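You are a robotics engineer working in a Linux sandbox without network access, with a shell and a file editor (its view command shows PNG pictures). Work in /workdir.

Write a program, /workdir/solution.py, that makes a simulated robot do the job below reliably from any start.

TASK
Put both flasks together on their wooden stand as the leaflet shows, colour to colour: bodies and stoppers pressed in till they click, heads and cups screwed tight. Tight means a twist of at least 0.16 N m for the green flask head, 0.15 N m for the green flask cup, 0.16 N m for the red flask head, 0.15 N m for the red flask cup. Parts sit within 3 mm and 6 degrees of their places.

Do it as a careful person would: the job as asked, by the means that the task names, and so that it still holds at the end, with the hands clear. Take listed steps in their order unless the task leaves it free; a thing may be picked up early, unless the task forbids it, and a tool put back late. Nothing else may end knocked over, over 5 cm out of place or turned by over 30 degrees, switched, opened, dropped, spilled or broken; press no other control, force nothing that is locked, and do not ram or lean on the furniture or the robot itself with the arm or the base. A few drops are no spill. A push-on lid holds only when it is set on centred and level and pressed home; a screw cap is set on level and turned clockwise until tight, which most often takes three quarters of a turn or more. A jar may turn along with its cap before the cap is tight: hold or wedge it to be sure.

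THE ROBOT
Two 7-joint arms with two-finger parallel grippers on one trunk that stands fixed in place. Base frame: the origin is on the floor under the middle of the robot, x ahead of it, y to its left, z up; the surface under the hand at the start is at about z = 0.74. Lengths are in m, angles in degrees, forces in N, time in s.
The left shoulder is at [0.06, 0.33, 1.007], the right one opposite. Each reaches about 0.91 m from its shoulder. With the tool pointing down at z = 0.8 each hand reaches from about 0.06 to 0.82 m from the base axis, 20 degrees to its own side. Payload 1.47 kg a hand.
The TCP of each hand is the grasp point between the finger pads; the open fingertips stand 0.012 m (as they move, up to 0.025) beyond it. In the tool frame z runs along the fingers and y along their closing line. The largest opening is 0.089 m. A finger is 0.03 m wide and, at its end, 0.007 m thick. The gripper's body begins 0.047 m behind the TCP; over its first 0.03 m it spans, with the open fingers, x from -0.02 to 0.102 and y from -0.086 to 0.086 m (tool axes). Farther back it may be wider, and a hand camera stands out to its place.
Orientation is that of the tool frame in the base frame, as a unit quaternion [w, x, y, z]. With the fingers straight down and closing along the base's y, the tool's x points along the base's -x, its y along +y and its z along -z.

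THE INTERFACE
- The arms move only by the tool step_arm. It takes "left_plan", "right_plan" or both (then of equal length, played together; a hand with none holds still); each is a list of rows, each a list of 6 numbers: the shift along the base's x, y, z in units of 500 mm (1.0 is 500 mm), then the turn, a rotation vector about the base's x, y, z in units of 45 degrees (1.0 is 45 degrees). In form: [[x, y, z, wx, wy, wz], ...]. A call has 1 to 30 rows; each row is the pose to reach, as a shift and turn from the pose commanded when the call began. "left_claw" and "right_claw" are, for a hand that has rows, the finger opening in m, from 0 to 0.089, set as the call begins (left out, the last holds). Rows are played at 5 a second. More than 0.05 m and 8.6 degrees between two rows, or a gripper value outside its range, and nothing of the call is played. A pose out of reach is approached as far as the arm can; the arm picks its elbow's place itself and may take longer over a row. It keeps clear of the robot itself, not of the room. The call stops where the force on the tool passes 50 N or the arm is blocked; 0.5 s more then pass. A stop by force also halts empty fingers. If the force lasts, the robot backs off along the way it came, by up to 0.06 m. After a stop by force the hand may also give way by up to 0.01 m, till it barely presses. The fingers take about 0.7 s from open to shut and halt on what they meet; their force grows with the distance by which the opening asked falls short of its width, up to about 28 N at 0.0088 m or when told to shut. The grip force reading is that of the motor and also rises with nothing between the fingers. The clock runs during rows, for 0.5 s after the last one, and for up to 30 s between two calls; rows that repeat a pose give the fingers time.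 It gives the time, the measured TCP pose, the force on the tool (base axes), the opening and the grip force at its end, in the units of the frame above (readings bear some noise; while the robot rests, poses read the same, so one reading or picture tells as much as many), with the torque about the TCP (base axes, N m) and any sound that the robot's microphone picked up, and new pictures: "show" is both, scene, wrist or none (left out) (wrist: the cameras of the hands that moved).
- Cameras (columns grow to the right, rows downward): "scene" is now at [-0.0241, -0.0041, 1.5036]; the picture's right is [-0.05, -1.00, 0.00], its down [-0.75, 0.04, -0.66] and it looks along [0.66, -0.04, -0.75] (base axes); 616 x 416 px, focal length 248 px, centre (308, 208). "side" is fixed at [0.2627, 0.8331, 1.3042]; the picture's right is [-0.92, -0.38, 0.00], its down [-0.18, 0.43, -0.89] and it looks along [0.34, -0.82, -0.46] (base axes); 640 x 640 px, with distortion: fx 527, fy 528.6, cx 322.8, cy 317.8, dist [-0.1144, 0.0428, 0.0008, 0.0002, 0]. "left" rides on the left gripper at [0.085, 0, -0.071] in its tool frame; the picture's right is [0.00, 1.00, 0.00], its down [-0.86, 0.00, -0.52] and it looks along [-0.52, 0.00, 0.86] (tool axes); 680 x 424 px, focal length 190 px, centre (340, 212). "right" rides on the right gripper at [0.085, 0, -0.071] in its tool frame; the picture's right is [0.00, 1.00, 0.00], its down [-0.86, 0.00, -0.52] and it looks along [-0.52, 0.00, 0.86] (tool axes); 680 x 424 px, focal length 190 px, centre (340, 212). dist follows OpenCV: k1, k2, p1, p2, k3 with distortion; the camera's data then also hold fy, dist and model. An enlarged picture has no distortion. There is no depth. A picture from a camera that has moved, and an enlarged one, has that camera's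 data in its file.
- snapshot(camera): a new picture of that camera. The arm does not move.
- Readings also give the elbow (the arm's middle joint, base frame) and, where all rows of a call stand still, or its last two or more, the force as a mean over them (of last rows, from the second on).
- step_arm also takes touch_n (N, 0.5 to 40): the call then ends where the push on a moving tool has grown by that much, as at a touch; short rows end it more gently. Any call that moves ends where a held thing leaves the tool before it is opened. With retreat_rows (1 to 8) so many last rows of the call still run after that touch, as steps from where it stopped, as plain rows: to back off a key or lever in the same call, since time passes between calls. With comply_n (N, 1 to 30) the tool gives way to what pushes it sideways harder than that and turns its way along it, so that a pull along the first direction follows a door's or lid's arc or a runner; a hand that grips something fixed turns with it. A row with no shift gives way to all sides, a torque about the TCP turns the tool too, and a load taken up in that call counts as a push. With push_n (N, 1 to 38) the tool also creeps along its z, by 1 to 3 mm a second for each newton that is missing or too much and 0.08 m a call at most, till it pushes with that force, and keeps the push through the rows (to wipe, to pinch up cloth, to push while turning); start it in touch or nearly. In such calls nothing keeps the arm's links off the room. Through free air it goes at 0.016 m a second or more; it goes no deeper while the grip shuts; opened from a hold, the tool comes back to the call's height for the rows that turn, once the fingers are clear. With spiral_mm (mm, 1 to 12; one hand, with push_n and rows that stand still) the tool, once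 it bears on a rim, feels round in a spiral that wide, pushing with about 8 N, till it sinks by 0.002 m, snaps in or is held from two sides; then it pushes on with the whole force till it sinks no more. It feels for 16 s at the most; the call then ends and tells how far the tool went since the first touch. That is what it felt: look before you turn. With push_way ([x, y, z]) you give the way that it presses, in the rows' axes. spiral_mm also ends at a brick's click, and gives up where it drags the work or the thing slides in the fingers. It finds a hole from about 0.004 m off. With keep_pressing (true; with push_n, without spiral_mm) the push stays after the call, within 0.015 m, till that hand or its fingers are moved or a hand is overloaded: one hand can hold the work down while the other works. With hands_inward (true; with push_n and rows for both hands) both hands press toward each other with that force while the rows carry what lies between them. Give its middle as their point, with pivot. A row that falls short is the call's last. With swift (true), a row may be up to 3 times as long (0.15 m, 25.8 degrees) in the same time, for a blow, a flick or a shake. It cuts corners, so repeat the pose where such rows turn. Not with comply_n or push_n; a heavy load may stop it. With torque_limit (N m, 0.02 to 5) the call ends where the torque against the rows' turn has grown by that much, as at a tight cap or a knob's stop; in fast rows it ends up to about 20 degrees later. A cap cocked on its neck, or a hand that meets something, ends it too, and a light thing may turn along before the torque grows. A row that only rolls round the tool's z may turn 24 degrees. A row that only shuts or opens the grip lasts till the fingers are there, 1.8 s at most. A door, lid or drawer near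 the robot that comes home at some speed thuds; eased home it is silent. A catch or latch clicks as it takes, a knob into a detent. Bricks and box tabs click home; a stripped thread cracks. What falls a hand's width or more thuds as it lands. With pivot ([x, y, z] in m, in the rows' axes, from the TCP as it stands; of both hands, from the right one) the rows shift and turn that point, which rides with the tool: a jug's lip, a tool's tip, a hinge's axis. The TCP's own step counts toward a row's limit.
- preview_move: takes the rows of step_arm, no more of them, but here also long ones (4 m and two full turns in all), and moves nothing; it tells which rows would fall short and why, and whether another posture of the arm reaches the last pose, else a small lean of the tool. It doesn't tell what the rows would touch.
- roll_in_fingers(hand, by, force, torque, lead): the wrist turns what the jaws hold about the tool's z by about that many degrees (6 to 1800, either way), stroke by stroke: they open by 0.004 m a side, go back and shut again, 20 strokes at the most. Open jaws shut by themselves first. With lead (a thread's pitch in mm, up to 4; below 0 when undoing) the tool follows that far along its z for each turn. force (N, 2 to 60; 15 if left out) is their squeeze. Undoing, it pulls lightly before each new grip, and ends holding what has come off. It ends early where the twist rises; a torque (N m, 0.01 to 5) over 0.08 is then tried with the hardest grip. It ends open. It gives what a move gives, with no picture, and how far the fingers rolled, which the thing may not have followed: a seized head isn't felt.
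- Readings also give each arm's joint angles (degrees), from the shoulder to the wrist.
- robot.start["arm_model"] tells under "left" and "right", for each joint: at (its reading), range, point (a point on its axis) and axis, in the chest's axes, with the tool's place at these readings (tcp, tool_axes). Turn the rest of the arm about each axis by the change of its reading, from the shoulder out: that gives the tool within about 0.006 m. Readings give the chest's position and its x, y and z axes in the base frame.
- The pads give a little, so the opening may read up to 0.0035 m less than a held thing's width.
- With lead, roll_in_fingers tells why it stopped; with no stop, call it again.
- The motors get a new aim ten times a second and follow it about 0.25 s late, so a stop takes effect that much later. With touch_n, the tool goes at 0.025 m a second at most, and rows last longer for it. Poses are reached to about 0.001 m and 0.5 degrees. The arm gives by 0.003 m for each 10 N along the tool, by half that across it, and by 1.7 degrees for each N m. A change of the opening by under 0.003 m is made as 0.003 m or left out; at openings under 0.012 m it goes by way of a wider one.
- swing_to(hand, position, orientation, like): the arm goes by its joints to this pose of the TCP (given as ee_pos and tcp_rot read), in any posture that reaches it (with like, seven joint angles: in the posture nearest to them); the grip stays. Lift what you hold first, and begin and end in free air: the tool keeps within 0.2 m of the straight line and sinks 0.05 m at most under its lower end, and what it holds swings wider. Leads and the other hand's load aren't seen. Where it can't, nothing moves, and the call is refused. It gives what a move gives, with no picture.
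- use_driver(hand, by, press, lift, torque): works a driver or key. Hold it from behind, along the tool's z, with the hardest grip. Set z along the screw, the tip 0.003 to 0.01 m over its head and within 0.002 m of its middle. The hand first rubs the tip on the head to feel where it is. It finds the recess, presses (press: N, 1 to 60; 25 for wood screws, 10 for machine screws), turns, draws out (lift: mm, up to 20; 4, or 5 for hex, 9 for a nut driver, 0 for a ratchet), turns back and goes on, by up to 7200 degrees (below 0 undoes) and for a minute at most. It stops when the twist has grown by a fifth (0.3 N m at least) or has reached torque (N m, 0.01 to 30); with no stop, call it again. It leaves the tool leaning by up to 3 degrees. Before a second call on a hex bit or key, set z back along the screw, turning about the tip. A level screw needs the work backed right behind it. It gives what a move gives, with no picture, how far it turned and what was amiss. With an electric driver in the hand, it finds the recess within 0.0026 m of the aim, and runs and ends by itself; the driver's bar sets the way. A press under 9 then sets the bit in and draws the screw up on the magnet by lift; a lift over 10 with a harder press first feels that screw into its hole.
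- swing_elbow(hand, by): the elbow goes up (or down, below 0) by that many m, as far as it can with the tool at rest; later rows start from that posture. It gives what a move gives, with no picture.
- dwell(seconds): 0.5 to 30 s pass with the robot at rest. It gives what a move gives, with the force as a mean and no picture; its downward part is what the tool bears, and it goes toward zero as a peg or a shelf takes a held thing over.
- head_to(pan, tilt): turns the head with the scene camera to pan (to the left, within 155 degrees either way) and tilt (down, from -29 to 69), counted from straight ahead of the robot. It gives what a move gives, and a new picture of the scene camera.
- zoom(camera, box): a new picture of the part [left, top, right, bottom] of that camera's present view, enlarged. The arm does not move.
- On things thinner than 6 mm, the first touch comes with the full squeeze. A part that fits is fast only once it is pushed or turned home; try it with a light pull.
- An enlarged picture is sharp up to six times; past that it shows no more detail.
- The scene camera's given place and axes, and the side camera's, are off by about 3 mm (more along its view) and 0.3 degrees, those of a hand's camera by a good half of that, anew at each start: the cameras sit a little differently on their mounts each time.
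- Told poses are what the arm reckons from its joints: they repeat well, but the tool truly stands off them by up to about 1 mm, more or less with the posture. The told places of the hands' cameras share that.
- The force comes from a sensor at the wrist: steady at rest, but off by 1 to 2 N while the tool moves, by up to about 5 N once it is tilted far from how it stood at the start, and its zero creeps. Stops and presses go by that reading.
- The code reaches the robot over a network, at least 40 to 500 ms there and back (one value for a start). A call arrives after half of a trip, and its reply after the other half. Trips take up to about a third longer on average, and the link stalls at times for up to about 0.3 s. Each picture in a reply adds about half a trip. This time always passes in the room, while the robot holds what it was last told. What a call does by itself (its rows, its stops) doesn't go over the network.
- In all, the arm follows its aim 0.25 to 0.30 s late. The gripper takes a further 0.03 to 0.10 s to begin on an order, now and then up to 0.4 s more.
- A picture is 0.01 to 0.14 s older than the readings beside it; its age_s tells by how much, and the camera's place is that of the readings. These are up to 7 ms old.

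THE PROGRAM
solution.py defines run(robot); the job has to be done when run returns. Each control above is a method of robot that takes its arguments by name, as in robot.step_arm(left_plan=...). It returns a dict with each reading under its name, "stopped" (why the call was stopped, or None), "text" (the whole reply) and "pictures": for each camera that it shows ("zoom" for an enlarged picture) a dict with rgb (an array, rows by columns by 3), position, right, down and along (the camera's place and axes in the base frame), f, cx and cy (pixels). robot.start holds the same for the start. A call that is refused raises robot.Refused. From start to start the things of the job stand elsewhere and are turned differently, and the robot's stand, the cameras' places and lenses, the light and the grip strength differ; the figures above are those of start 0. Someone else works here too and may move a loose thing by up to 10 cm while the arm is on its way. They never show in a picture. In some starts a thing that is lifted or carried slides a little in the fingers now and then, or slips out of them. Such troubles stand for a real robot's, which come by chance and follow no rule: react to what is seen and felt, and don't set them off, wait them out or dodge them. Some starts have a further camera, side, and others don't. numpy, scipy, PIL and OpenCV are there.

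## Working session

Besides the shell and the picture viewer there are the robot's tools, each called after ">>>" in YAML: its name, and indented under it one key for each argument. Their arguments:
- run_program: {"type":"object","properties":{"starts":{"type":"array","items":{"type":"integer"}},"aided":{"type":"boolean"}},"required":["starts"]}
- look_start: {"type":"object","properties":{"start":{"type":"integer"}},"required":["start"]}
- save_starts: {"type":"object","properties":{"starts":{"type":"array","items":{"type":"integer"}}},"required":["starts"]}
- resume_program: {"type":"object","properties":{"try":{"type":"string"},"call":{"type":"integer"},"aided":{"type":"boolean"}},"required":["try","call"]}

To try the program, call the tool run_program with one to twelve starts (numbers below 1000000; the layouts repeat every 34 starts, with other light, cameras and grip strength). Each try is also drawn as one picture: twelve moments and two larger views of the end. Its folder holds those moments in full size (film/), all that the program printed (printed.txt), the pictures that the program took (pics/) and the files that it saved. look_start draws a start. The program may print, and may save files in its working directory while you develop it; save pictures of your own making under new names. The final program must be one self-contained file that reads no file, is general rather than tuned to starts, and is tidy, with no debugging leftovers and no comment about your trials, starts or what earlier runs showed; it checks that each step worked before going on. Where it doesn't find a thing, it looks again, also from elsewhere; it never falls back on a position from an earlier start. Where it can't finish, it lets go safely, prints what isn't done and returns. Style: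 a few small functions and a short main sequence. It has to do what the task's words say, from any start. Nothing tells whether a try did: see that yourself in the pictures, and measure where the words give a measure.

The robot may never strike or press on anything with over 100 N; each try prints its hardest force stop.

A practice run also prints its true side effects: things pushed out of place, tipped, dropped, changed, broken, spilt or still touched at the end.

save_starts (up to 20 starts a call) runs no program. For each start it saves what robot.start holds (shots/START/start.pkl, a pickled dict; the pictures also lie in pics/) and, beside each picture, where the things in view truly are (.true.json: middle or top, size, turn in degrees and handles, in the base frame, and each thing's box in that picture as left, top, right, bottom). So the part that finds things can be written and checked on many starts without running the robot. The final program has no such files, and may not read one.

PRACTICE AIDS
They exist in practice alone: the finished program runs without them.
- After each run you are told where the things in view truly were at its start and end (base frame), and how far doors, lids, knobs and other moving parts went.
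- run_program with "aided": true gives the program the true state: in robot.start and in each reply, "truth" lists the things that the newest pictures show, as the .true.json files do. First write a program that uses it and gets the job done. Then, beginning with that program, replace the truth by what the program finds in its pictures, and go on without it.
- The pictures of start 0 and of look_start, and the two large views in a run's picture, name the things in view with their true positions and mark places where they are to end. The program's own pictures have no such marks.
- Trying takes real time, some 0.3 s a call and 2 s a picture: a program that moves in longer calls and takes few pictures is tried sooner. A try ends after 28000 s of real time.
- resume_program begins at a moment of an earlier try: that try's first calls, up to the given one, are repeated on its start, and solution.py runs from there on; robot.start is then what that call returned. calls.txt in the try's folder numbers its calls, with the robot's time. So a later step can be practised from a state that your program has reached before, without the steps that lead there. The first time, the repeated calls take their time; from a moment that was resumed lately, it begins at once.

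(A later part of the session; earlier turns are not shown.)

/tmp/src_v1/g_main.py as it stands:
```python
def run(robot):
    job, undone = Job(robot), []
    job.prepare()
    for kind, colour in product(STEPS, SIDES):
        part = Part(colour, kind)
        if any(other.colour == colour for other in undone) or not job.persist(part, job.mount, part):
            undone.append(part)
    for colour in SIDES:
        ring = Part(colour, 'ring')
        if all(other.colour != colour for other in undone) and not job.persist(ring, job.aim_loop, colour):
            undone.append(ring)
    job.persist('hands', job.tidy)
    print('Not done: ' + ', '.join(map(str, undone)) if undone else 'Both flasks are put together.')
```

```bash
cd /workdir && cat src/d_hand.py src/e_plan.py
```

```text
# ---------------------------------------------------------------- the hands

DOWN = turn(X, 180)
CAMERA = shift((0.085, 0, -0.071)) @ turn(Y, -31.1) @ turn(Z, 90)
REACH, MAX_TILT = 0.632, 66
BULK = (0.125, 0.1)  # the room that the elbow and the wrist need
LEVEL = (30, 10, 10, 150, -140, 60, 150)  # joint angles for a hand that points ahead


def reach_of_tips(opening):
    """How far beyond the TCP the fingertips stand; they swing on links."""
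    return np.sqrt(0.055 ** 2 - (opening / 2 - 0.009) ** 2) - 0.030


def finger_boxes(opening, closing_to):
    """The fingers in the tool frame, as wide as at `opening` and as long as at `closing_to`."""
    half, tip, root = opening / 2 / MM, reach_of_tips(closing_to) / MM, reach_of_tips(opening) / MM
    sections = [(15, 7, root - 10, tip), (15, 14, root - 40, tip - 10), (14, 22, root - 52, root - 40),
                (14, 36, root - 66, root - 52), (14, 44, root - 90, root - 66)]
    return [((-x, side * half, z0), (x, side * (half + thick), z1)) for x, thick, z0, z1 in sections for side in (-1, 1)]


HOUSING = [((-22, -54, -105), (32, 54, -47)), ((-58, -18, -125), (-30, 18, -82)), ((73, -13, -102), (112, 13, -67)),
           ((35, -8, -130), (80, 8, -95)), ((-42, -45, -300), (42, 45, -105))]
HOUSING_SKIN = np.concatenate([Box(*corners).skin() for corners in HOUSING])


def gripper_skin(opening, closing_to):
    return np.concatenate([HOUSING_SKIN] + [Box(*corners).skin() for corners in finger_boxes(opening, closing_to)])


def pointing(place, direction=-Z, yaw=0.0):
    """The tool pose along a direction, as reached from pointing down with the camera towards `yaw`."""
    return shift(place) @ swing(-Z, direction) @ turn(Z, yaw) @ DOWN


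def yaw_of(pose):
    return heading((swing(pose[..., :3, 2], -Z) @ pose)[..., :3, 0])


class Arm:
    """Foresees the joint angles: the arm follows the tool with the least turns of its joints."""

    def __init__(self, start, name):
        model, chest = start['arm_model'][name], shift(np.array(start['chest position']))
        chest[:3, :3] = np.transpose(start['chest axes'])
        self.zero, self.limits = np.array(model['at']), np.transpose(model['range'])
        self.points, self.axes = carry(chest, np.array(model['point'])), unit(model['axis'] @ chest[:3, :3].T)
        self.tool = chest @ shift(np.array(model['tcp']))
        self.tool[:3, :3] = chest[:3, :3] @ np.transpose(model['tool_axes'])

    def layout(self, joints):
        """The places and the axes of the joints, and the pose of the tool."""
        links = np.array(list(accumulate(about(self.points, turn(self.axes, joints - self.zero)), np.matmul)))
        axes = np.einsum('nij,nj->ni', links[:, :3, :3], self.axes)
        return carry(links, self.points[:, None])[:, 0], axes, links[-1] @ self.tool

    def towards(self, joints, pose, steps=4):
        for _ in range(steps):
            points, axes, tool = self.layout(joints)
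            error = np.append(np.degrees(pose[:3, 3] - tool[:3, 3]), rotation_vector(pose @ inv(tool)))
            change = np.linalg.pinv(np.hstack([np.cross(axes, tool[:3, 3] - points), axes]).T, 1e-3) @ error
            joints = joints + change / max(np.abs(change).max() / 6, 1)
        return joints

    def manages(self, joints, poses, wall):
        """Whether the arm goes through the poses with its joints in range and its elbow and wrist off the wall."""
        leeway = np.array([[*(wall.distance(self.layout(posture)[0][[3, 5]]) - BULK) / MM,
                            *(posture - self.limits[0] - 3), *(self.limits[1] - posture - 3)]
                           for posture in accumulate(poses, self.towards, initial=joints)])
        return np.all(leeway > np.minimum(leeway[0] - 1, 0))


class Hand:
    """One arm with its gripper and camera. `held` is the part in its fingers, posed in the tool frame."""

    def __init__(self, robot, name):
        self.robot, self.name, self.side = robot, name, 1 if name == 'left' else -1
        self.shoulder = np.array([0.06, 0.33 * self.side, 1.007])
        self.arm, self.mount, self.held, self.clicked = Arm(robot.start, name), CAMERA, None, False
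        self.read(robot.start)

    def read(self, reply):
        place, (w, *xyz), self.force, self.torque, self.width, self.joints = (
            np.array(reply[f'{self.name}_{key}'])
            for key in ('ee_pos', 'tcp_rot', 'ft_force', 'ft_torque', 'gripper_width', 'joint angles'))
        self.pose = shift(place) @ turn(Rotation.from_quat([*xyz, w]).as_rotvec(degrees=True))
        self.clicked |= any(line.startswith('heard') and ('snap' in line or 'click' in line)
                            for line in reply.get('text', '').splitlines())
        return reply

    @property
    def place(self):
        return self.pose[:3, 3]

    @property
    def camera(self):
        return self.pose @ self.mount

    @property
    def load(self):
        """The held part in the base frame."""
        return self.held.at(self.pose @ self.held.pose)

    def skin(self, opening=0):
        """Points all over the gripper, opened at least so far, and what it holds, in the tool frame."""
        gripper = gripper_skin(max(opening, self.width), self.width)
        return np.concatenate([gripper, self.held.skin()]) if self.held else gripper

    def wrist(self, pose):
        """Where the wrist is, from the shoulder, for a pose of the tool."""
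        return pose[..., :3, 3] - 0.25 * pose[..., :3, 2] - self.shoulder

    def stretch(self, pose):
        """How far the arm spans to its last joint but one, which lies beside the tool's axis."""
        wrist, axis = self.wrist(pose), pose[..., :3, 2]
        return np.hypot(np.sum(wrist * axis, -1), norm(np.cross(wrist, axis)) - 0.076)

    def twist(self, pose):
        """About how far the last joint is from its middle in a pose."""
        return wrap(yaw_of(pose) - heading(self.wrist(pose)))

    def effort(self, pose):
        """How awkward a pose is for the arm; infinite where it can't be expected to get there."""
        tilt, twist = angle(pose[..., :3, 2], -Z), np.abs(self.twist(pose))
        reach = np.maximum(self.stretch(pose), self.stretch(raised(pose, 0.035)))
        possible = (tilt < MAX_TILT) & (twist < 140) & (reach > 0.26) & (reach < REACH)
        return np.where(possible, tilt ** 2 / 45 + (twist / 30) ** 2 + ((reach - 0.43) / 0.05) ** 2, np.inf)

    def within_reach(self, pose):
        """The pose, drawn level towards the shoulder if it is too far out."""
        for _ in range(3):
            pose = shift(min(REACH - self.stretch(pose), 0) * unit(self.wrist(pose) * (1, 1, 0))) @ pose
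        return pose

    def gets_to(self, pose, wall):
        """Whether the arm can come down to a pose from above and rise again, by its model and by the robot's word."""
        above = raised(pose, 0.06)
        way = self.line(self.pose, above)
        down_and_up = self.path([above, pose, self.within_reach(raised(pose, 0.25))])
        if not self.arm.manages(self.joints, way + down_and_up, wall):
            return False
        rows = self.rows(way[3::4] + [above, pose])
        return 'every row is in reach' in self.robot.preview_move(**{self.name + '_plan': rows})['text']

    def line(self, start, end, stride=0.045):
        """Poses from start to end, in steps that fit a row, turning the way that the last joint allows."""
        yaws = [heading(self.wrist(pose)) + self.twist(pose) for pose in (start, end)]
        lean = swing(start[:3, 2], end[:3, 2])
        turning = 1.2 * np.hypot(yaws[1] - yaws[0], norm(rotation_vector(lean)))
        count = int(max(norm(end[:3, 3] - start[:3, 3]) / stride, turning / 8.2)) + 1
        parts = np.arange(1, count + 1) / count
        directions = turn(rotation_vector(lean), parts)[:, :3, :3] @ start[:3, 2]
        places = start[:3, 3] + parts[:, None] * (end[:3, 3] - start[:3, 3])
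        return list(pointing(places, directions, yaws[0] + parts * (yaws[1] - yaws[0])))

    def path(self, corners, stride=0.045):
        """Lines from corner to corner, with a halt at each."""
        return [pose for start, end in zip(corners, corners[1:]) for pose in self.line(start, end, stride) + [end]]

    def rows(self, poses):
        poses = np.array(poses)
        turns = rotation_vector(poses @ inv(self.pose))
        return np.hstack([(poses[:, :3, 3] - self.place) / 0.5, turns / 45]).tolist()

    def play(self, rows, opening=None, **options):
        if opening is not None:
            options[self.name + '_claw'] = float(np.clip(opening, 0, 0.089))
        return self.read(self.robot.step_arm(**{self.name + '_plan': rows}, **options))

    def follow(self, poses, opening=None, **options):
        """Goes through the poses; says whether it was stopped on the way."""
        for first in range(0, len(poses), 20):
            stopped = self.play(self.rows(poses[first:first + 20]), opening, **options)['stopped']
            if self.held and self.width < 0.012:
                self.held = None
                raise Trouble('it slipped out of the fingers')
            if stopped:
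                return True
        return False

    def go(self, pose, opening=None, **options):
        return self.follow(self.path([self.pose, pose]), opening, **options)

    def nudge(self, step):
        """Shifts the pose that the arm aims for, which under load is not where it is; says whether it was stopped."""
        return self.play([[*(step * share / 0.5), 0, 0, 0] for share in (0.5, 1)])['stopped']

    def grip(self, opening):
        self.play([[0] * 6], opening)

    def roll(self, degrees):
        """Screws what is between the fingers in or out; says whether it got tight."""
        reply = self.read(self.robot.roll_in_fingers(hand=self.name, by=degrees, force=15, torque=TIGHT,
                                                     lead=3 * np.sign(degrees).item()))
        return 'torque asked for' in (reply['stopped'] or '')

    def swing_to(self, pose, like):
        x, y, z, w = Rotation.from_matrix(pose[:3, :3]).as_quat().tolist()
        self.read(self.robot.swing_to(hand=self.name, position=pose[:3, 3].tolist(), orientation=[w, x, y, z],
                                      like=self.arm.towards(np.array(like), pose, 80).tolist()))

    def swing_upright(self, pose):
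        """Swings to a pose that points down, with the elbow over the shoulder rather than out to the side."""
        self.swing_to(pose, (0, -20, -self.side * heading(self.wrist(pose)), 120, 0, 60, self.side * self.twist(pose)))

    def view(self, point=None, radius=0.0):
        """A picture from the wrist: the whole of it, or enlarged about a ball."""
        if point is None:
            picture = self.robot.snapshot(camera=self.name)['pictures'][self.name]
        else:
            x, y, z = carry(inv(self.camera), point[None])[0]
            half = np.clip(190 * radius * norm([x, y, z]) / z ** 2, 36, 200) * np.array([1.6, 1])
            centre = np.clip((340 + 190 * x / z, 212 + 190 * y / z), half, (680, 424) - half)
            box = np.concatenate([centre - half, centre + half]).round().astype(int).tolist()
            picture = self.robot.zoom(camera=self.name, box=box)['pictures']['zoom']
        solid = finger_boxes(self.width, self.width) + HOUSING[:1]
        return View(picture, self.camera, [Box(*corners, self.pose) for corners in solid])


# ---------------------------------------------------------------- planning

# `pitch` is the angle between the tool and the part's axis, `held` the part in the tool frame.
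Grip = namedtuple('Grip', 'cost hand pose pitch width opening held')

# Where on the pads a part may be pinched: aside from their middle and back from their tips (mm), and at what cost.
PINCHES = [(0, 12, 0), (0, 6, 8), (0, 3, 35)]
PINCHES += [(side * aside, *rest) for aside, *rest in ((7, 6, 25), (12, 4, 60), (10.5, 2, 90)) for side in (-1, 1)]

# The room that a grip leaves to other things and the height from which a part is let go, from the best to the worst.
LENIENCE = ((6 * MM, 0), (2 * MM, 3 * MM), (2 * MM, 9 * MM), (2 * MM, 15 * MM))


def grips(world, hand, part):
    """All grips with the pads flat against one of the part's bands that the arm may reach."""
    if part.kind == 'ring':
        spins = np.add.outer((0, 180), np.arange(-30, 31, 10)).ravel()
    else:
        spins = heading(part.pose[2, :3]) * (part.tilt > 5) + np.arange(0, 360, 15)
    for pitch, (aside, depth, cost) in product(range(-165, 181, 15), PINCHES):
        radius, low, high = part.shape.bands[-1 if abs(pitch) > 20 else 0]
        tips, depth = reach_of_tips(2 * radius), min(depth * MM, (high - low) / 2 if pitch == 0 else 1)
        poses = (part.pose @ shift(Z * (low + high) / 2) @ turn(Z, spins) @ turn(Y, pitch) @ DOWN
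                 @ shift((aside * MM, 0, depth - tips)))
        costs = cost + hand.effort(poses) + np.abs(wrap(yaw_of(poses) - yaw_of(hand.pose))) / 10
        for bad in world.bad_grips:
            costs += 150 * (norm(poses[:, :3, 3] - bad[:3, 3]) < 0.03) * (norm(rotation_vector(inv(bad) @ poses)) < 25)
        slopes = np.abs(angle(poses[:, :3, 1], Z) - 90)
        corners = np.array(list(product((-0.015, 0.015), (-radius - 0.01, radius + 0.01), [tips])))
        for pose, cost, slope in zip(poses, costs, slopes):
            if np.isfinite(cost) and slope < 35 and world.headroom(carry(pose, corners)) > 0:
                for gap, extra in ((9 * MM, 0), (4 * MM, 20)):
                    yield Grip(cost + slope + extra, hand, pose, abs(pitch), 2 * radius, 2 * (radius + gap),
                               part.at(inv(pose) @ part.pose))


def can_take(world, grip, margin):
    """Whether the open fingers get down to a grip without touching anything."""
    part, skin = grip.held.at(grip.pose @ grip.held.pose), carry(grip.pose, gripper_skin(grip.opening, grip.width))
    if world.headroom(skin) < margin / 4 or world.walls[2].distance(skin).min() < 0.024:
        return False
    skins = skin + np.array([0, 0.015, 0.035, 0.07])[:, None, None] * Z
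    return part.distance(skins).min() > margin / 4 and world.clearance(skins, part) > margin


def carrying(held, goal, yaw):
    """The tool pose that brings a held part, upright, to a goal. Only a ring's loop settles the yaw."""
    if held.kind == 'ring':
        return goal.pose @ inv(held.pose)
    upright = swing((DOWN @ held.pose)[:3, 2], Z) @ DOWN
    return shift(goal.foot) @ turn(Z, yaw) @ shift(-(upright @ held.pose)[:3, 3]) @ upright


def yaws_at(world, hand, held, goal, opening):
    """The yaws of the tool at which a hand can work at a part's place on the flask, the handiest first."""
    outward, skin = heading(goal.foot - hand.shoulder), gripper_skin(opening, opening - 0.02)
    for margin, yaw in product((12 * MM, 3 * MM), outward + np.array([0, 30, -30, 60, -60, 90, -90, 120, -120])):
        pose = carrying(held, goal, yaw)
        if np.isfinite(hand.effort(pose)) and world.clearance(carry(pose, skin), held, *world.flask(held.colour)) > margin:
            yield yaw


def rest_for(part, pitch):
    """The most upright rest to which a part can be turned in a grip."""
    return min((rest for rest in part.shape.rests if abs(pitch - rest) < MAX_TILT), default=0)


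def put_downs(world, hand, held, width):
    """Tool poses that set a held part on a free spot, as upright as can be, and how far it then has to drop."""
    axis = (DOWN @ held.pose)[:3, 2]
    rest = turn(Z, heading(axis)) @ turn(Y, rest_for(held, angle(axis, Z)))
    lean = swing(axis, rest[:3, 2]) @ DOWN
    part, gripper = held.at(lean @ held.pose), gripper_skin(width + 0.018, width)
    lean = shift(-np.append(part.middle[:2], part.skin()[:, 2].min())) @ lean
    drop = max(1.5 * MM - carry(lean, gripper)[:, 2].min(), 0)
    spots = [np.array([world.origin[0, 3] - back, y, TABLE + drop])
             for back, y in product((0.20, 0.25, 0.30), np.arange(-0.2, 0.21, 0.05))]

    def poses():
        free = np.array([spot for spot in spots if world.clearance(spot, held) > 0.06]).reshape(-1, 1, 3)
        options = (shift(free) @ turn(Z, np.arange(0, 360, 20)) @ lean).reshape(-1, 4, 4)
        costs = hand.effort(options) + (options[:, 1, 3] / 0.03) ** 2
        for pose in options[np.argsort(costs)[:np.isfinite(costs).sum()]]:
            skin = carry(pose, gripper)
            if world.headroom(skin) > MM and world.clearance(skin, held) > 0.015:
                yield pose

    return poses(), drop


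def plan(world, hands, part):
    """The best grip on a part, and whether it will do for mounting; if not, the part is to be set down anew."""
    options, goal = [grip for hand in hands for grip in grips(world, hand, part)], world.seated(part)

    def mounts(grip):
        goals = (goal.at(raised(goal.pose, height)) for height in (0, 0.015))
        return all(list(yaws_at(world, grip.hand, grip.held, goal, grip.opening)) for goal in goals)

    def helps(grip, most):
        poses, drop = put_downs(world, grip.hand, grip.held, grip.width)
        return drop <= most and next(poses, None) is not None

    def with_put_down(grip):
        rest = rest_for(part, grip.pitch)
        return grip.cost + (grip.pitch - rest) ** 2 / 45 + 2 * rest

    direct = sorted((grip for grip in options if grip.pitch == 0), key=lambda grip: grip.cost)
    for margin, grip in product((6 * MM, 2 * MM), direct):
        if mounts(grip) and can_take(world, grip, margin) and grip.hand.gets_to(grip.pose, world.walls[2]):
            return grip, True
    options.sort(key=with_put_down)
    righting = [grip for grip in options if rest_for(part, grip.pitch) < part.tilt - 20]
    for (margin, drop), grip in chain(product(LENIENCE, righting), product(LENIENCE, options)):
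        if can_take(world, grip, margin) and helps(grip, drop) and grip.hand.gets_to(grip.pose, world.walls[2]):
            return grip, False
    raise Trouble('there is no room to grip it')


def route(world, hand, goal, opening):
    """Poses to the goal: up, across at the lowest height that is clear (if need be, away from the wall), and down."""
    skin = hand.skin(opening)
    for aside, height in product((0, 0.08), np.arange(min(hand.place[2], goal[2, 3]), 1.2, 0.02)):
        up, over = (hand.within_reach(raised(pose, height - pose[2, 3])) if height > pose[2, 3] else pose
                    for pose in (hand.pose, goal))
        across = [up] + [hand.within_reach(shift(aside * Y) @ pose) for pose in (up, over) if aside] + [over]
        if world.is_free(carry(np.array([up] + hand.path(across, 0.025)), skin)):
            return hand.path([hand.pose] * (up is not hand.pose) + across + [goal] * (over is not goal))
    raise Trouble(f'there is no clear way for the {hand.name} hand')


def holding_pose(world, hand, body):
    """A level grip on a flask's body from the robot's side, with room for the hand to come in from behind."""
    skin, yaws = gripper_skin(0.089, 0.089), heading(body.foot - hand.shoulder) + hand.side * np.array([30, 40, 20, 50])
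    for margin, yaw, dip in product((10 * MM, 3 * MM), yaws, (0, 10, 20)):
        direction = (turn(Z, yaw) @ turn(Y, dip))[:3, 0]
        pose = pointing(np.append(body.foot[:2], 0.835) - 6 * MM * direction, direction, yaw)
        swept = carry(pose @ shift(np.linspace(-0.08, 0, 5)[:, None] * Z), skin)
        if world.clearance(swept, *world.flask(body.colour)) > margin:
            return pose
    raise Trouble('there is no room to hold the flask')
```

```bash
cd /workdir && cat src/f_job.py src/g_main.py
```

```text
# ---------------------------------------------------------------- the job

def lookout(x, y):
    """The pose from which the wrist camera looks down on a place of the table."""
    return pointing((x - 0.05, y, 1.07), turn(Y, -30)[:3, :3] @ -Z)


def pinched(part, height, opening):
    """The part in the frame of a tool on its axis, whose fingertips are at a height above its foot."""
    return part.at(DOWN @ shift(-Z * (height + reach_of_tips(opening))))


class Job:
    def __init__(self, robot):
        self.robot, self.world = robot, World()
        self.hands = [Hand(robot, 'left'), Hand(robot, 'right')]

    # ---- moving

    def move(self, hand, goal, opening=None, leeway=5 * MM):
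        poses = route(self.world, hand, goal, opening or 0)
        if hand.follow(poses, opening) or norm(hand.place - goal[:3, 3]) > leeway:
            raise Trouble(f'the {hand.name} hand did not get through')

    def fly(self, hand, goal):
        """Lifts an empty hand above everything and swings it to a high pose, which also brings its elbow upright."""
        rise = 1.0 - carry(hand.pose, hand.skin())[:, 2].min()
        if rise > 0.01:
            self.move(hand, hand.within_reach(raised(hand.pose, rise)), leeway=0.04)
        hand.swing_upright(goal)

    def withdraw(self, *hands):
        for hand in hands:
            home = pointing((0.33, max(0.42 * hand.side, self.world.origin[1, 3] - 0.46), 1.03))
            if norm(hand.place - home[:3, 3]) > 0.01:
                self.fly(hand, home)

    def nearest(self, part):
        return sorted(self.hands, key=lambda hand: norm(self.world.seated(part).foot - hand.shoulder))

    # ---- looking

    def locate(self, hand, part, play, slack=8 * MM):
        """Measures a part that is about where it is thought to be. Returns it, or None if it isn't seen there."""
        view, others = hand.view(part.middle, size(part) + slack), self.world.others(part)
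        if hand.held and hand.held.key != part.key:
            others.append(hand.load)
        matched = Patch(part, view, others, slack).match(part)[1]
        guesses = (part.at(part.pose), MM), (part.at(part.pose), 3 * MM), (matched, 3 * MM)
        fits = [(measure(guess, view, others, play, reach), guess) for guess, reach in guesses]
        leeway = np.array([play[0], play[0], play[1]]) * MM
        rating, seen = max(fits, key=lambda pair: pair[0] - 0.02 * norm((pair[1].middle - part.middle) / leeway) ** 2)
        return seen if rating > LIKELY else None

    def find_stand(self):
        seats = [Part(colour, 'seat') for colour in SIDES]
        for hand in self.hands:
            hand.swing_upright(lookout(0.55, 0.15 * hand.side))
        for x in (0.55, 0.45, 0.62):
            for hand in self.hands:
                hand.go(lookout(x, 0.15 * hand.side), 0.089)
            views = [hand.view(np.array([0.62, 0.08 * hand.side, STAND]), 0.17) for hand in self.hands]
            if not self.world.identify(views, seats):
                green, red = (self.world.parts[colour, 'seat'] for colour in SIDES)
                if abs(norm(green.foot - red.foot) - 0.12) < 0.012:
                    return self.world.furnish()
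        raise Trouble('the stand is not to be seen')

    def calibrate(self, hand):
        """Finds how the camera really sits on the hand, by looking at one seat from several sides."""
        seat = self.world.parts['green' if hand.side > 0 else 'red', 'seat']
        outward = unit((seat.foot - hand.shoulder) * (1, 1, 0))
        direction, cameras, seen = unit(0.27 * outward - Z), [], []
        for yaw, back, aside in ((-110, 0.18, 0), (0, 0.18, 0), (110, 0.18, 0), (0, 0.19, 0.08), (0, 0.28, 0)):
            pose = pointing(seat.foot - back * direction, direction, heading(outward) + yaw)
            self.move(hand, pose @ shift(-aside * X))
            found = self.locate(hand, seat, (5, 5, 0.3, 0.3))
            if found:
                cameras.append(hand.camera)
                seen.append(carry(inv(hand.camera), found.foot[None]))
        if len(seen) < 3:
            raise Trouble(f'the {hand.name} camera does not see the stand')
        cameras, seen = np.array(cameras), np.array(seen)

        def misfit(guess):
            mount, place = shift(guess[:3] * MM) @ turn(guess[3:6]), seat.foot + guess[6:] * MM
            errors = (carry(inv(cameras @ mount), place[None]) - seen) / MM
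            errors -= 0.8 * unit(seen) * np.sum(errors * unit(seen), -1, keepdims=True)
            return np.concatenate([errors.ravel() / 0.25, guess[:3] / 2, guess[3:6] / 0.2, [(place[2] - STAND) / MM]])

        guess = least_squares(misfit, np.zeros(9), loss='soft_l1').x
        hand.mount = hand.mount @ shift(guess[:3] * MM) @ turn(guess[3:6])
        self.world.note(seat.at(shift(guess[6:] * MM) @ seat.pose))

    def close_ups(self, hand, y):
        """Enlarged pictures of the coloured things near y that aren't known yet."""
        wide, views = hand.view(), []
        places = [place for colour in SIDES for place in wide.blobs(colour, self.world.others(), -0.6)
                  if self.world.may_hold(place) and abs(place[1] - y) < 0.21]
        while places:
            centre = places.pop()
            views.append(hand.view(centre, 0.085))
            places = [place for place in places if norm(place - centre) > 0.035]
        return views

    def search(self, wanted):
        """Looks over the whole table, and again from other places while parts are missing."""
        x, y = self.world.origin[:2, 3]
        for forward, asides in ((-0.07, (0.12, 0.44)), (0.02, (0.04, 0.33)), (-0.19, (0.15, 0.42))):
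            views = []
            for hand in self.hands:
                hand.grip(0.089)
                for aside in asides:
                    self.fly(hand, lookout(x + forward, y + aside * hand.side))
                    views += self.close_ups(hand, y + aside * hand.side)
                self.withdraw(hand)
            wanted = self.world.identify(views, wanted)
            if not wanted:
                break

    def prepare(self):
        self.find_stand()
        for hand, other in zip(self.hands, self.hands[::-1]):
            self.withdraw(other)
            self.calibrate(hand)
        self.withdraw(*self.hands)
        self.search([Part(colour, kind) for kind, colour in product(STEPS, SIDES)])

    def inspect(self, hand, part):
        """Looks closely at a loose part; if it isn't there any more, it is forgotten."""
        if self.world.hover(part) > 0.01:
            seen = self.locate(hand, part, (3, 5, 5, 5))
        else:
            view = hand.view(part.middle, size(part) + 0.02)
            seen = next((seen for rating, seen in best(self.world.sight(view, part.middle, [part])) if rating > LIKELY), None)
        self.world.forget(part)
        if seen is None:
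            raise Trouble('it is no longer where it was')
        self.world.note(seen)
        return seen

    def regard(self, hand):
        """Measures how the held part sits in the fingers, between which it may have swivelled."""
        load, play = hand.load, (2, 2, 3, 3)
        seen = self.locate(hand, load, play)
        if seen is None:
            view, pads = hand.view(), hand.place + hand.pose[:3, 2] * (reach_of_tips(hand.width) - 8 * MM)
            pinch = load.foot + load.axis * ((pads - load.foot) @ load.axis)
            guesses = map(load.at, about(pinch, turn(hand.pose[:3, 1], np.arange(-90, 91, 4))) @ load.pose)
            fits = [(measure(guess, view, self.world.others(), (5, 5, 5, 5)), guess) for guess in guesses]
            seen = self.locate(hand, best(fits)[0][1], play)
        if seen:
            hand.held = seen.at(inv(hand.pose) @ seen.pose)

    def look_down(self, hand, part, opening, nth=0):
        """Looks at a mounted part from above. Returns it as seen, or None, and the yaw of the tool."""
        under = self.world.parts[part.colour, 'body'] if part.kind == 'ring' else part
        low, top = (pinched(under, height, opening) for height in (under.shape.bands[0][1], under.shape.height))
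        yaws = list(yaws_at(self.world, hand, low, under, opening))
        if not yaws:
            raise Trouble('there is no room over the flask')
        yaw = yaws[nth % len(yaws)]
        self.move(hand, hand.within_reach(raised(carrying(top, under, yaw), 0.03)), opening)
        return self.locate(hand, part, (3, 3, 2, 2)), yaw

    def centre_on(self, hand, part, height, opening):
        """The tool pose on a mounted part's axis, as now seen, with the fingertips at a height above its foot."""
        for nth in range(3):
            seen, yaw = self.look_down(hand, self.world.parts[part.key], max(opening, 0.06), 3 * nth)
            if seen:
                return carrying(pinched(part, height, opening), seen, yaw)
        raise Trouble('it is not to be seen on the flask')

    def embrace(self, hand, part):
        """Brings the open fingers down round a mounted part, centred on it."""
        radius, low, _ = part.shape.bands[0]
        pose = self.centre_on(hand, part, low + 2 * MM, 2 * radius)
        hand.go(raised(pose, 0.03), 2 * radius + 0.016)
        if hand.go(pose, touch_n=5):
            raise Trouble('the fingers met something on the way to it')

    # ---- fetching

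    def pick(self, part):
        """Grips a loose part. Returns the hand, and whether the grip will do for mounting it."""
        grip, ready = plan(self.world, self.hands, part)
        hand = grip.hand
        self.move(hand, raised(grip.pose, 0.07), grip.opening)
        for _ in range(3):
            part, before = self.inspect(hand, part), hand.place
            grip, ready = plan(self.world, [hand], part)
            self.move(hand, raised(grip.pose, 0.07), grip.opening)
            if norm(hand.place - before) < 0.02:
                break
        self.world.bad_grips.append(grip.pose)
        if hand.go(grip.pose, touch_n=5):
            raise Trouble('the fingers met something on the way to it')
        hand.grip(0)
        if abs(hand.width + MM - grip.width) > 3 * MM:
            hand.grip(grip.opening)
            raise Trouble('the fingers did not get hold of it')
        hand.held = part.at(inv(hand.pose) @ part.pose)
        self.world.bad_grips.clear()
        self.world.forget(part)
        return hand, ready

    def release(self, hand, part):
        hand.held = None
        self.world.note(part)
        hand.grip(hand.width + 0.018)

    def put_down(self, hand):
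        """Sets the held part on a free spot of the table, as upright as the grip allows."""
        for measured in (False, True):
            if measured:
                self.regard(hand)
            poses, drop = put_downs(self.world, hand, hand.held, hand.width)
            pose = next((pose for pose in poses if hand.gets_to(pose, self.world.walls[2])), None)
            if pose is None:
                raise Trouble('there is no free spot for it')
            self.move(hand, raised(pose, 0.025))
        spare = self.world.headroom(carry(pose, gripper_skin(hand.width + 0.018, hand.width))) - 1.5 * MM
        hand.go(raised(pose, -spare), touch_n=3)
        self.release(hand, hand.load.at(raised(hand.load.pose, -drop)))

    def fetch(self, part):
        """Gets a part into a hand that can mount it, standing it up within that hand's reach first if need be."""
        for hand in self.hands:
            hand.clicked = False
        for _ in range(7):
            hand, ready = self.pick(self.world.parts[part.key])
            if ready:
                return hand
            self.put_down(hand)
            self.withdraw(hand)
        raise Trouble('it does not stay upright')

    # ---- mounting

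    def set_in(self, hand):
        """Lines the held part up with what it sits on, lowers it by touch and lets go once it is down."""
        world, part = self.world, hand.held
        for nth in range(3):
            goal = world.seated(part, home=False)
            yaws = list(yaws_at(world, hand, hand.held, goal, hand.width + 0.018))
            if not yaws:
                break
            yaw = yaws[nth % len(yaws)]
            depth = max(other.foot[2] + other.shape.height for other in world.flask(part.colour)) - goal.foot[2]
            beside = shift(-0.045 * X * (part.kind == 'body'))  # a body would hide its boot
            self.move(hand, raised(carrying(hand.held, goal, yaw), depth + 0.012) @ beside)
            self.regard(hand)
            base = self.locate(hand, world.parts[part.colour, FITS[part.kind][0]], (3, 0.5, 0.3, 0.3))
            if base:
                goal = goal.at(world.offset(base) @ goal.pose)
                pose = carrying(hand.held, goal, yaw)
                hand.go(raised(pose, depth + 5 * MM))
                hand.clicked = False
                if hand.go(raised(pose, -5 * MM), touch_n=4) and hand.place[2] - pose[2, 3] < 3 * MM:
                    world.shift_flask(base)
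                    world.mounted.add(part.key)
                    return self.release(hand, goal)
        raise Trouble('it does not go in')

    def press(self, hand, part):
        """Presses a part home, harder step by step, until it clicks: a body by its neck, a stopper on its top."""
        if part.kind == 'body':
            self.embrace(hand, part)
            hand.grip(0)
        else:
            top = self.centre_on(hand, part, part.shape.height, 0)
            hand.go(raised(top, 0.01), 0)
            hand.go(raised(top, -5 * MM), touch_n=4)
        start, aim, unloaded = hand.place, hand.place, hand.force
        while not hand.clicked and (hand.force - unloaded)[2] < 45 and aim[2] > start[2] - 0.055:
            step = (start - hand.place + 0.15 * MM * (hand.force - unloaded)) * (1, 1, 0) - 3 * MM * Z
            aim = aim + step
            if hand.nudge(step):
                break
        else:
            hand.nudge(hand.place - aim)
        hand.grip(hand.width + 0.016)
        if not hand.clicked:
            raise Trouble('it does not click')

    @contextmanager
    def holding(self, hand, body):
        """Has a hand hold a flask's body from the side for the time being."""
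        pose = holding_pose(self.world, hand, body)
        behind, upright = pose @ shift(-0.08 * Z), pointing((0.45, body.foot[1] + 0.15 * hand.side, 1.05))
        entry = shift(upright[:3, 3] + (0.05, 0, -0.03) - pose[:3, 3]) @ pose
        hand.grip(0.089)
        hand.swing_upright(upright)
        hand.swing_to(entry, LEVEL)
        try:
            self.move(hand, behind)
            seen = self.locate(hand, body, (3, 0.5, 0.3, 0.3)) or body
            if hand.go(self.world.offset(seen) @ pose, touch_n=5):
                raise Trouble('the holding hand met something')
            hand.grip(0)
            self.world.other_hand = [Box(*corners, hand.pose) for corners in HOUSING]
            yield
        finally:
            self.world.other_hand = []
            hand.grip(0.089)
            if hand.place[2] < behind[2, 3] + 0.02:
                hand.go(behind)
            self.move(hand, entry)
            hand.swing_upright(upright)

    def screw(self, part):
        """Turns a part tight while the other hand keeps the flask from turning along."""
        hand, holder = self.nearest(part)
        self.withdraw(*self.hands)
        with self.holding(holder, self.world.parts[part.colour, 'body']):
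            try:
                self.embrace(hand, part)
                if not (hand.roll(900) or hand.roll(500)):
                    raise Trouble('it does not get tight')
                self.check(hand, part)
            finally:
                self.withdraw(hand)

    def check(self, hand, part):
        """Makes sure by sight that a part is in its place; if not, it counts as loose again."""
        goal, last = self.world.seated(part), None
        for nth in range(3):
            seen, _ = self.look_down(hand, goal, 0.07, 3 * nth)
            if seen and np.abs(seen.foot - goal.foot).max() < 3 * MM and seen.tilt < 5:
                self.world.mounted.add(part.key)
                return self.world.note(goal)
            last = seen or last
        self.world.forget(part)
        if last:
            self.world.note(last)
        raise Trouble('it is not seen in its place')

    def mount(self, part):
        hand = self.nearest(part)[0]
        if part.key not in self.world.parts:
            self.search([part])
        if part.key not in self.world.parts:
            self.check(hand, part)  # it isn't on the table, so it may be on the flask after all
        if part.key not in self.world.mounted:
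            hand = self.fetch(part)
            self.set_in(hand)
        if part.kind in ('head', 'cup'):
            return self.screw(part)
        if part.kind in ('body', 'stopper') and not any(each.clicked for each in self.hands):
            self.press(hand, part)
        self.check(hand, part)

    def aim_loop(self, colour):
        """Turns a finished flask in its seat, by its cup, if the ring's loop doesn't point outward."""
        cup, wanted = self.world.parts[colour, 'cup'], self.world.seated(Part(colour, 'ring'))
        hand = self.nearest(cup)[0]
        for nth in range(5):
            seen, _ = self.look_down(hand, cup, 0.07, nth)
            ring = wanted.at(self.world.offset(seen or cup) @ wanted.pose)
            if aim_ring(ring, hand.view(ring.middle, 0.055), self.world.others(ring)):
                off = wrap(heading(wanted.pose[:3, 0]) - heading(ring.pose[:3, 0]))
                if abs(off) < 3:
                    return
                self.embrace(hand, cup)
                hand.grip(0)
                hand.go(hand.pose @ turn(Z, -np.clip(off, -90, 90)))
                hand.grip(hand.width + 0.016)
        raise Trouble('its loop does not point outward')

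    def tidy(self):
        """Sets down whatever is still held and takes the hands away."""
        for hand in self.hands:
            if hand.held:
                self.put_down(hand)
        if self.world.origin is not None:
            self.withdraw(*self.hands)

    def persist(self, what, step, *arguments):
        """Tries a step a few times; says whether it was done."""
        for _ in range(5):
            try:
                self.tidy()
                step(*arguments)
                return True
            except (Trouble, self.robot.Refused) as trouble:
                print(f'{what}: {trouble}')
        return False


def run(robot):
    job, undone = Job(robot), []
    if not job.persist('table', job.prepare):
        return print('Not done: both flasks')
    for kind, colour in product(STEPS, SIDES):
        part = Part(colour, kind)
        if any(other.colour == colour for other in undone) or not job.persist(part, job.mount, part):
            undone.append(part)
    for colour in SIDES:
        ring = Part(colour, 'ring')
        if all(other.colour != colour for other in undone) and not job.persist(ring, job.aim_loop, colour):
            undone.append(ring)
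    job.persist('hands', job.tidy)
    print('Not done: ' + ', '.join(map(str, undone)) if undone else 'Both flasks are put together.')
```

```bash
cd /workdir && cat src/a_geometry.py src/c_world.py
```

```text
"""Puts the green and the red flask together on their stand, in the order of the leaflet.

Each part is a turned solid of known outline. It is found by its colour and measured by fitting that outline to
the edges in a wrist picture. A part that lies on its side or out of reach is first stood up on a free spot. It is
then gripped along its axis, lined up with its seat in one picture, set in by touch and pressed or screwed home.
Poses are 4 x 4 matrices in the base frame; a part's origin is the middle of its foot, its z runs up its axis.
"""
from collections import namedtuple
from contextlib import contextmanager
from itertools import accumulate, chain, product

import cv2
import numpy as np
from scipy.optimize import least_squares, linear_sum_assignment
from scipy.spatial.transform import Rotation

MM = 0.001
X, Y, Z = np.eye(3)
TABLE, BOARD, STAND = 0.740, 0.749, 0.761
SIDES = {'green': 1, 'red': -1}
STEPS = ('boot', 'body', 'ring', 'strainer', 'head', 'stopper', 'cup')
SURE, LIKELY = 0.6, 0.45
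TIGHT = 0.25

# What each part sits on, how far its foot ends up below that one's top, how much higher it rests until it is
# pressed or screwed home (mm).
FITS = {'boot': ('seat', 7, 0), 'body': ('boot', 17.4, 1.5), 'ring': ('body', 24, 0), 'strainer': ('body', 35, 0),
        'head': ('body', 13.1, 6), 'stopper': ('head', 8, 1.5), 'cup': ('head', 10, 5.5)}


class Trouble(Exception):
    """A step did not go as it should."""


# ---------------------------------------------------------------- poses

def norm(v):
    return np.linalg.norm(v, axis=-1)


def unit(v):
    return v / np.maximum(norm(v), 1e-12)[..., None]


def shift(v):
    pose = np.tile(np.eye(4), np.shape(v)[:-1] + (1, 1))
    pose[..., :3, 3] = v
    return pose


def turn(axis, degrees=1.0):
    """The turn about a unit axis or, without an angle, by a rotation vector in degrees."""
    vector = np.multiply(axis, np.asarray(degrees)[..., None])
    pose = shift(0 * vector)
    pose[..., :3, :3] = Rotation.from_rotvec(vector, degrees=True).as_matrix()
    return pose


def rotation_vector(pose):
    return Rotation.from_matrix(pose[..., :3, :3]).as_rotvec(degrees=True)


def angle(a, b):
    return np.degrees(np.arctan2(norm(np.cross(a, b)), np.sum(a * b, axis=-1)))


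def swing(a, b):
    """The shortest turn that takes direction a to direction b."""
    return turn(unit(np.cross(a, b) + 1e-9 * Y), angle(a, b))


def raised(pose, height):
    return shift(Z * height) @ pose


def about(point, rotation):
    return shift(point) @ rotation @ shift(-point)


def heading(v):
    return np.degrees(np.arctan2(v[..., 1], v[..., 0]))


def wrap(degrees):
    return (degrees + 180) % 360 - 180


def carry(pose, points):
    return points @ np.swapaxes(pose[..., :3, :3], -1, -2) + pose[..., None, :3, 3]


def circle(count):
    return turn(Z, np.arange(count) * 360 / count)[:, :3, 0]


inv = np.linalg.inv


# ---------------------------------------------------------------- solids

class Box:
    def __init__(self, low, high, pose=np.eye(4)):
        self.half = np.abs(np.subtract(high, low)) * MM / 2
        self.pose = pose @ shift(np.add(high, low) * MM / 2)

    def distance(self, points):
        beyond = np.abs((points - self.pose[:3, 3]) @ self.pose[:3, :3]) - self.half
        return norm(np.maximum(beyond, 0)) + np.minimum(beyond.max(-1), 0)

    def cast(self, eye, rays):
        """How many ray lengths from the eye each ray meets the box."""
        eye, rays = (eye - self.pose[:3, 3]) @ self.pose[:3, :3], rays @ self.pose[:3, :3] + 1e-12
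        enter, leave = [((side * np.sign(rays) * self.half - eye) / rays) for side in (-1, 1)]
        enter, leave = enter.max(-1), leave.min(-1)
        return np.where((enter < leave) & (enter > 0), enter, np.inf)

    def skin(self):
        spacing = np.clip(self.half.max() / 2, 8 * MM, 18 * MM)
        grid = np.array(list(product(*[np.linspace(-1, 1, int(2 * h / spacing) + 2) for h in self.half])))
        return carry(self.pose, grid[np.abs(grid).max(1) == 1] * self.half)


class Shape:
    """A turned solid, given by the corners (radius, height; mm) of its section, anticlockwise.

    `bands` are where it can be gripped (radius, from, to), `bare` numbers the sides that aren't in the flask's
    colour, `rests` gives the tilts at which it lies still, `ridges` the radius and height of thread ridges.
    """

    def __init__(self, corners, wider, bands=(), bare=(), rests=(0, 90, 180), ridges=()):
        self.start = np.array([(r + wider if r else 0, z) for r, z in corners]) * MM
        self.end = np.roll(self.start, -1, axis=0)
        self.painted = ~np.isin(np.arange(len(corners)), bare)
        self.radius, self.height = self.start.max(0)
        self.rests, self.bands = rests, [np.add(band, (wider, 0, 0)) * MM for band in bands]
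        self.drums = [(max(r0, r1), z0, z1) for (r0, z0), (r1, z1) in zip(self.start, self.end) if z1 > z0]
        normals = unit(self.end - self.start)[:, ::-1] * (1, -1)
        rims, self.crisp = [], []
        circles = [(*corner, *(before + after), before[0] * after[0] == 0)
                   for corner, before, after in zip(self.start, np.roll(normals, 1, axis=0), normals) if corner[0]]
        for r, z, out, up, crisp in circles + [((r + wider) * MM, z * MM, 1, 0, True) for r, z in ridges]:
            spokes = circle(max(32, int(r / 0.4 / MM)))
            rims.append(np.stack([spokes * r + z * Z, np.cross(Z, spokes), spokes * out + up * Z]))
            self.crisp += [crisp] * len(spokes)
        self.rims = np.concatenate(rims, axis=1)
        self.skin = np.concatenate([circle(16) * r + z * Z for r, z0, z1 in self.drums
                                    for z in np.linspace(z0, z1, int((z1 - z0) / 12 / MM) + 2)])

    def contours(self, eye):
        """Points, tangents and outward directions along the rims and the flanks, and which bound a flat face."""
        lines, away = [self.rims], norm(eye[:2])
        for (r, z0, z1), side in product(self.drums, (-1, 1)):
            if z1 - z0 > 5 * MM and away > r:
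                out = turn(Z, heading(eye) + side * np.degrees(np.arccos(r / away)))[:3, 0]
                points = out * r + np.arange(z0 + 1.5 * MM, z1 - MM, 2.5 * MM)[:, None] * Z
                lines.append(np.stack(np.broadcast_arrays(points, Z, out)))
        lines = np.concatenate(lines, axis=1)
        return lines, np.pad(self.crisp, (0, lines.shape[1] - len(self.crisp)))

    def cast(self, eye, rays):
        """For each ray and each side, how many ray lengths from the eye they meet."""
        (r0, z0), (dr, dz) = self.start.T, (self.end - self.start).T
        flat = dz == 0
        slope = dr / np.where(flat, 1, dz)
        level, rise = r0 + slope * (eye[2] - z0), rays[..., 2:]
        a, b, c = np.sum(rays[..., :2] ** 2, -1, keepdims=True), rays[..., :2] @ eye[:2, None], eye[:2] @ eye[:2]
        qa, qb, qc = a - (slope * rise) ** 2, b - level * slope * rise, c - level ** 2
        with np.errstate(all='ignore'):
            t = np.where(flat, (z0 - eye[2]) / rise, (-qb - np.sign(dz) * np.sqrt(qb * qb - qa * qc)) / qa)
            along = np.where(flat, (np.sqrt(a * t * t + 2 * b * t + c) - r0) / dr, (eye[2] + t * rise - z0) / dz)
            return np.where((along >= 0) & (along <= 1) & (t > 0), t, np.inf)


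def flask_shapes(wider, length):
    neck = length - 24
    return {
        'seat': Shape([(0, -0.1), (33.1, -0.1), (33.1, 7), (29.1, 7), (27.5, 0), (20, 0), (0, 0)], wider,
                      bare=range(5), rests=(0,)),
        'boot': Shape([(0, 0), (25.5, 0), (27, 2), (27, 20), (25.3, 20), (24.5, 2.6), (0, 2.6)], wider,
                      [(27, 9, 20)]),
        'body': Shape([(0, 0), (23, 0), (24, 1.5), (24, neck), (18.3, neck), (18.3, neck + 11), (19.1, neck + 12),
                       (19.1, length - 2), (18, length), (16.3, length), (16.3, 10), (0, 10)], wider,
                      [(19.1, neck + 2, neck + 22), (24, neck - 34, neck - 10)],
                      bare=range(4, 11), ridges=[(19.1, neck + z) for z in (12.1, 15.1, 18.1, 21.1)]),
        'ring': Shape([(20, 0), (24, 0), (24, 9), (20, 9)], wider, [(24, 2, 9)], rests=(0,)),
        'strainer': Shape([(0, 0), (13.3, 0), (15.3, 4.5), (15.3, 35), (18.5, 35), (18.5, 44), (13.3, 44),
                           (13.3, 35), (13.3, 3), (0, 3)], wider, [(18.5, 35.5, 44)], bare=(0, 1, 2, 7, 8),
                          rests=(0, 84, 180)),
        'head': Shape([(20.8, 0), (24, 0), (24, 27), (19.8, 27), (19.8, 36.7), (18.8, 38), (7.8, 38), (6.8, 24),
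                       (20.8, 24)], wider, [(24, 9, 27)]),
        'stopper': Shape([(0, 0), (5.6, 0), (6.6, 2), (6.6, 8), (11, 8), (11, 17), (10, 18), (0, 18)], wider,
                         [(11, 9, 17)], rests=(0, 57, 90, 180)),
        'cup': Shape([(20.8, 0), (24, 0), (24, 29), (23.1, 30), (0, 30), (0, 28), (20.8, 28)], wider,
                     [(24, 9, 29)]),
    }


SHAPES = {'green': flask_shapes(0, 124), 'red': flask_shapes(3, 142)}


class Part:
    """A flask's part, or its seat on the stand. A ring's x points along its loop."""

    def __init__(self, colour, kind, pose=None):
        self.colour, self.kind, self.pose, self.shape = colour, kind, pose, SHAPES[colour][kind]
        self.key = colour, kind

    def __str__(self):
        return f'{self.colour} {self.kind}'

    def at(self, pose):
        return Part(self.colour, self.kind, pose)

    @property
    def foot(self):
        return self.pose[:3, 3]

    @property
    def axis(self):
        return self.pose[:3, 2]

    @property
    def middle(self):
        return self.foot + self.axis * self.shape.height / 2

    @property
    def tilt(self):
        return angle(self.axis, Z)

    def loop(self):
        rim = self.shape.radius / MM
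        return [Box((rim - 2, -10, 2.5), (rim + 18, 10, 6.5), self.pose)] if self.kind == 'ring' else []

    def skin(self):
        return np.concatenate([carry(self.pose, self.shape.skin)] + [box.skin() for box in self.loop()])

    def distance(self, points):
        local = (points - self.foot) @ self.pose[:3, :3]
        radius, gaps = norm(local[..., :2]), [box.distance(points) for box in self.loop()]
        for r, z0, z1 in self.shape.drums:
            out, up = radius - r, np.maximum(z0 - local[..., 2], local[..., 2] - z1)
            gaps.append(np.hypot(np.maximum(out, 0), np.maximum(up, 0)) + np.minimum(np.maximum(out, up), 0))
        return np.min(gaps, axis=0)

    def hits(self, eye, rays):
        return self.shape.cast((eye - self.foot) @ self.pose[:3, :3], rays @ self.pose[:3, :3])

    def cast(self, eye, rays):
        return self.hits(eye, rays).min(-1)


# ---------------------------------------------------------------- what is known of the table

class World:
    """The parts as last seen, which of them are mounted, and the furniture, which is laid out from the stand."""

    def __init__(self):
        self.parts, self.mounted, self.other_hand, self.bad_grips = {}, set(), [], []
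        self.origin, self.floors, self.walls = None, [Box((-2000, -2000, 0), (2000, 2000, TABLE / MM))], []

    def furnish(self):
        green, red = (self.parts[colour, 'seat'].foot for colour in SIDES)
        self.origin = shift((green + red) / 2 * (1, 1, 0) + TABLE * Z) @ turn(Z, heading(green - red) - 90)
        square = shift(self.origin[:3, 3])
        board = Box((-140, -400, -50), (140, 400, (BOARD - TABLE) / MM), square)
        stand = Box((-52, -115, -50), (52, 115, (STAND - TABLE) / MM), self.origin)
        leaflet = Box((0, 90, -50), (150, 560, 340), square @ shift(0.157 * X) @ turn(Y, 30))
        paper_roll = Box((258, -640, 0), (500, 10, 150), square)
        side_wall = Box((-1000, -900, 0), (1000, -635, 1500), square)
        self.floors[1:], self.walls = [board, stand], [leaflet, paper_roll, side_wall]

    def others(self, *parts):
        return [other for other in self.parts.values() if all(other.key != part.key for part in parts)]

    def note(self, part):
        self.parts[part.key] = part

    def forget(self, part):
        self.parts.pop(part.key, None)
        self.mounted.discard(part.key)

    def flask(self, colour):
        """The seat of a colour and what is mounted on it."""
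        return [part for part in self.others() if part.colour == colour and part.key in self.mounted | {(colour, 'seat')}]

    def offset(self, seen):
        """The level shift from where a part was thought to be to where it is seen."""
        return shift((seen.foot - self.parts[seen.key].foot) * (1, 1, 0))

    def shift_flask(self, seen):
        """Moves a whole flask to where one of its parts was seen."""
        offset = self.offset(seen)
        for part in self.flask(seen.colour):
            self.note(part.at(offset @ part.pose))

    def seated(self, part, home=True):
        """The part in its place on the flask: pressed or screwed home, or just set on."""
        kind, sink, proud = FITS[part.kind]
        base = self.parts[part.colour, kind]
        foot = base.foot + Z * (base.shape.height - (sink - proud * (not home)) * MM)
        return part.at(shift(foot) @ turn(Z, heading(self.origin[:3, 1] * SIDES[part.colour])))

    def clearance(self, points, *ignored):
        """How far the points keep from the walls and the parts."""
        points = points.reshape(-1, 3)
        gaps = [box.distance(points).min() for box in self.walls + self.other_hand]
        gaps[0] = max(gaps[0], (gaps[0] + 0.021) / 4)  # the leaflet may stand up to 2 cm farther back
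        for part in self.others(*ignored):
            close = points[norm(points - part.middle) < size(part) + 0.06]
            gaps.append(part.distance(close).min(initial=1))
        return min(gaps)

    def is_free(self, points):
        return self.headroom(points) > 0.02 and self.clearance(points) > 0.02

    def hover(self, part):
        """How far the part is from resting on the table, the board or the stand."""
        return part.foot[2] - STAND if part.kind == 'seat' else self.headroom(part.skin())

    def headroom(self, points):
        return min(box.distance(points).min() for box in self.floors)

    def rested(self, part, eye):
        """The part moved along the line of sight until it rests."""
        ray = part.middle - eye
        for _ in range(2):
            part = part.at(shift(ray * self.hover(part) / -ray[2]) @ part.pose)
        return part

    def may_hold(self, place):
        """Whether a part could lie there."""
        if self.origin is None:
            return 0.4 < place[0] < 0.8 and abs(place[1]) < 0.35
        x, y, _ = place - self.origin[:3, 3]
        return -0.42 < x < 0.3 and abs(y) < 0.63 and self.walls[0].distance(place) > 0

    def sight(self, view, place, wanted):
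        """Fits each wanted part, in each way it may rest, to what is seen at a place. Gives (rating, part) pairs."""
        others, guesses = self.others(*wanted), []
        for part in wanted:
            if part.pose is not None:
                guesses.append((1, part.at(part.pose), (3, 3), 0.1))
            part = self.rested(part.at(shift(place - Z * part.shape.height / 2)), view.eye)
            patch = Patch(part, view, others, size(part))
            for tilt, sway, unusual in attitudes(part):
                tried = [patch.match(self.rested(guess, view.eye)) for guess in headings(part, tilt)]
                guesses += [(score - unusual, guess, sway, unusual) for score, guess in best(tried, 3)]
        for score, guess, sway, unusual in best(guesses, 14):
            if score > 0.35:
                guess = self.rested(guess, view.eye)
                score = measure(guess, view, others, (5, 4, *sway), size(guess) / 9) - unusual
                score -= min(abs(self.hover(guess)) * 15, 0.15) + 0.2 * (not view.shows(guess.skin(), []).all())
                yield score, self.rested(guess, view.eye)

    def identify(self, views, wanted):
        """Notes those of the wanted parts that the views show, each at a place of its own; returns the rest."""
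        for part in wanted:
            self.forget(part)
        while wanted:
            sightings = []
            for view, colour in product(views, SIDES):
                kin = [part for part in wanted if part.colour == colour]
                for place in filter(self.may_hold, view.blobs(colour, self.others()) if kin else ()):
                    sightings += self.sight(view, place, kin)
            for part in share_out([pair for pair in sightings if self.has_room(pair[1])], wanted):
                self.note(part)
            missing = [part for part in wanted if part.key not in self.parts]
            if len(missing) == len(wanted):
                break
            wanted = missing
        return wanted

    def has_room(self, part):
        return not any(clash(part, other) for other in self.others())


def clash(a, b):
    return min(a.distance(b.middle), b.distance(a.middle)) < 2 * MM


def share_out(sightings, wanted):
    """The best rated choice among the sightings with no part, and no place, used twice."""
    names, places, table = [str(part) for part in wanted], [], {}
    for score, part in best(sightings):
        if score > SURE:
            column = next((i for i, other in enumerate(places) if clash(part, other)), len(places))
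            places += [part] * (column == len(places))
            table.setdefault((names.index(str(part)), column), (score, part))
    gains = np.zeros((len(names), len(places)))
    for cell, (score, _) in table.items():
        gains[cell] = score - SURE / 2
    return [table[cell][1] for cell in zip(*linear_sum_assignment(-gains)) if cell in table]


def best(scored, count=None):
    return sorted(scored, key=lambda pair: -pair[0])[:count]
```

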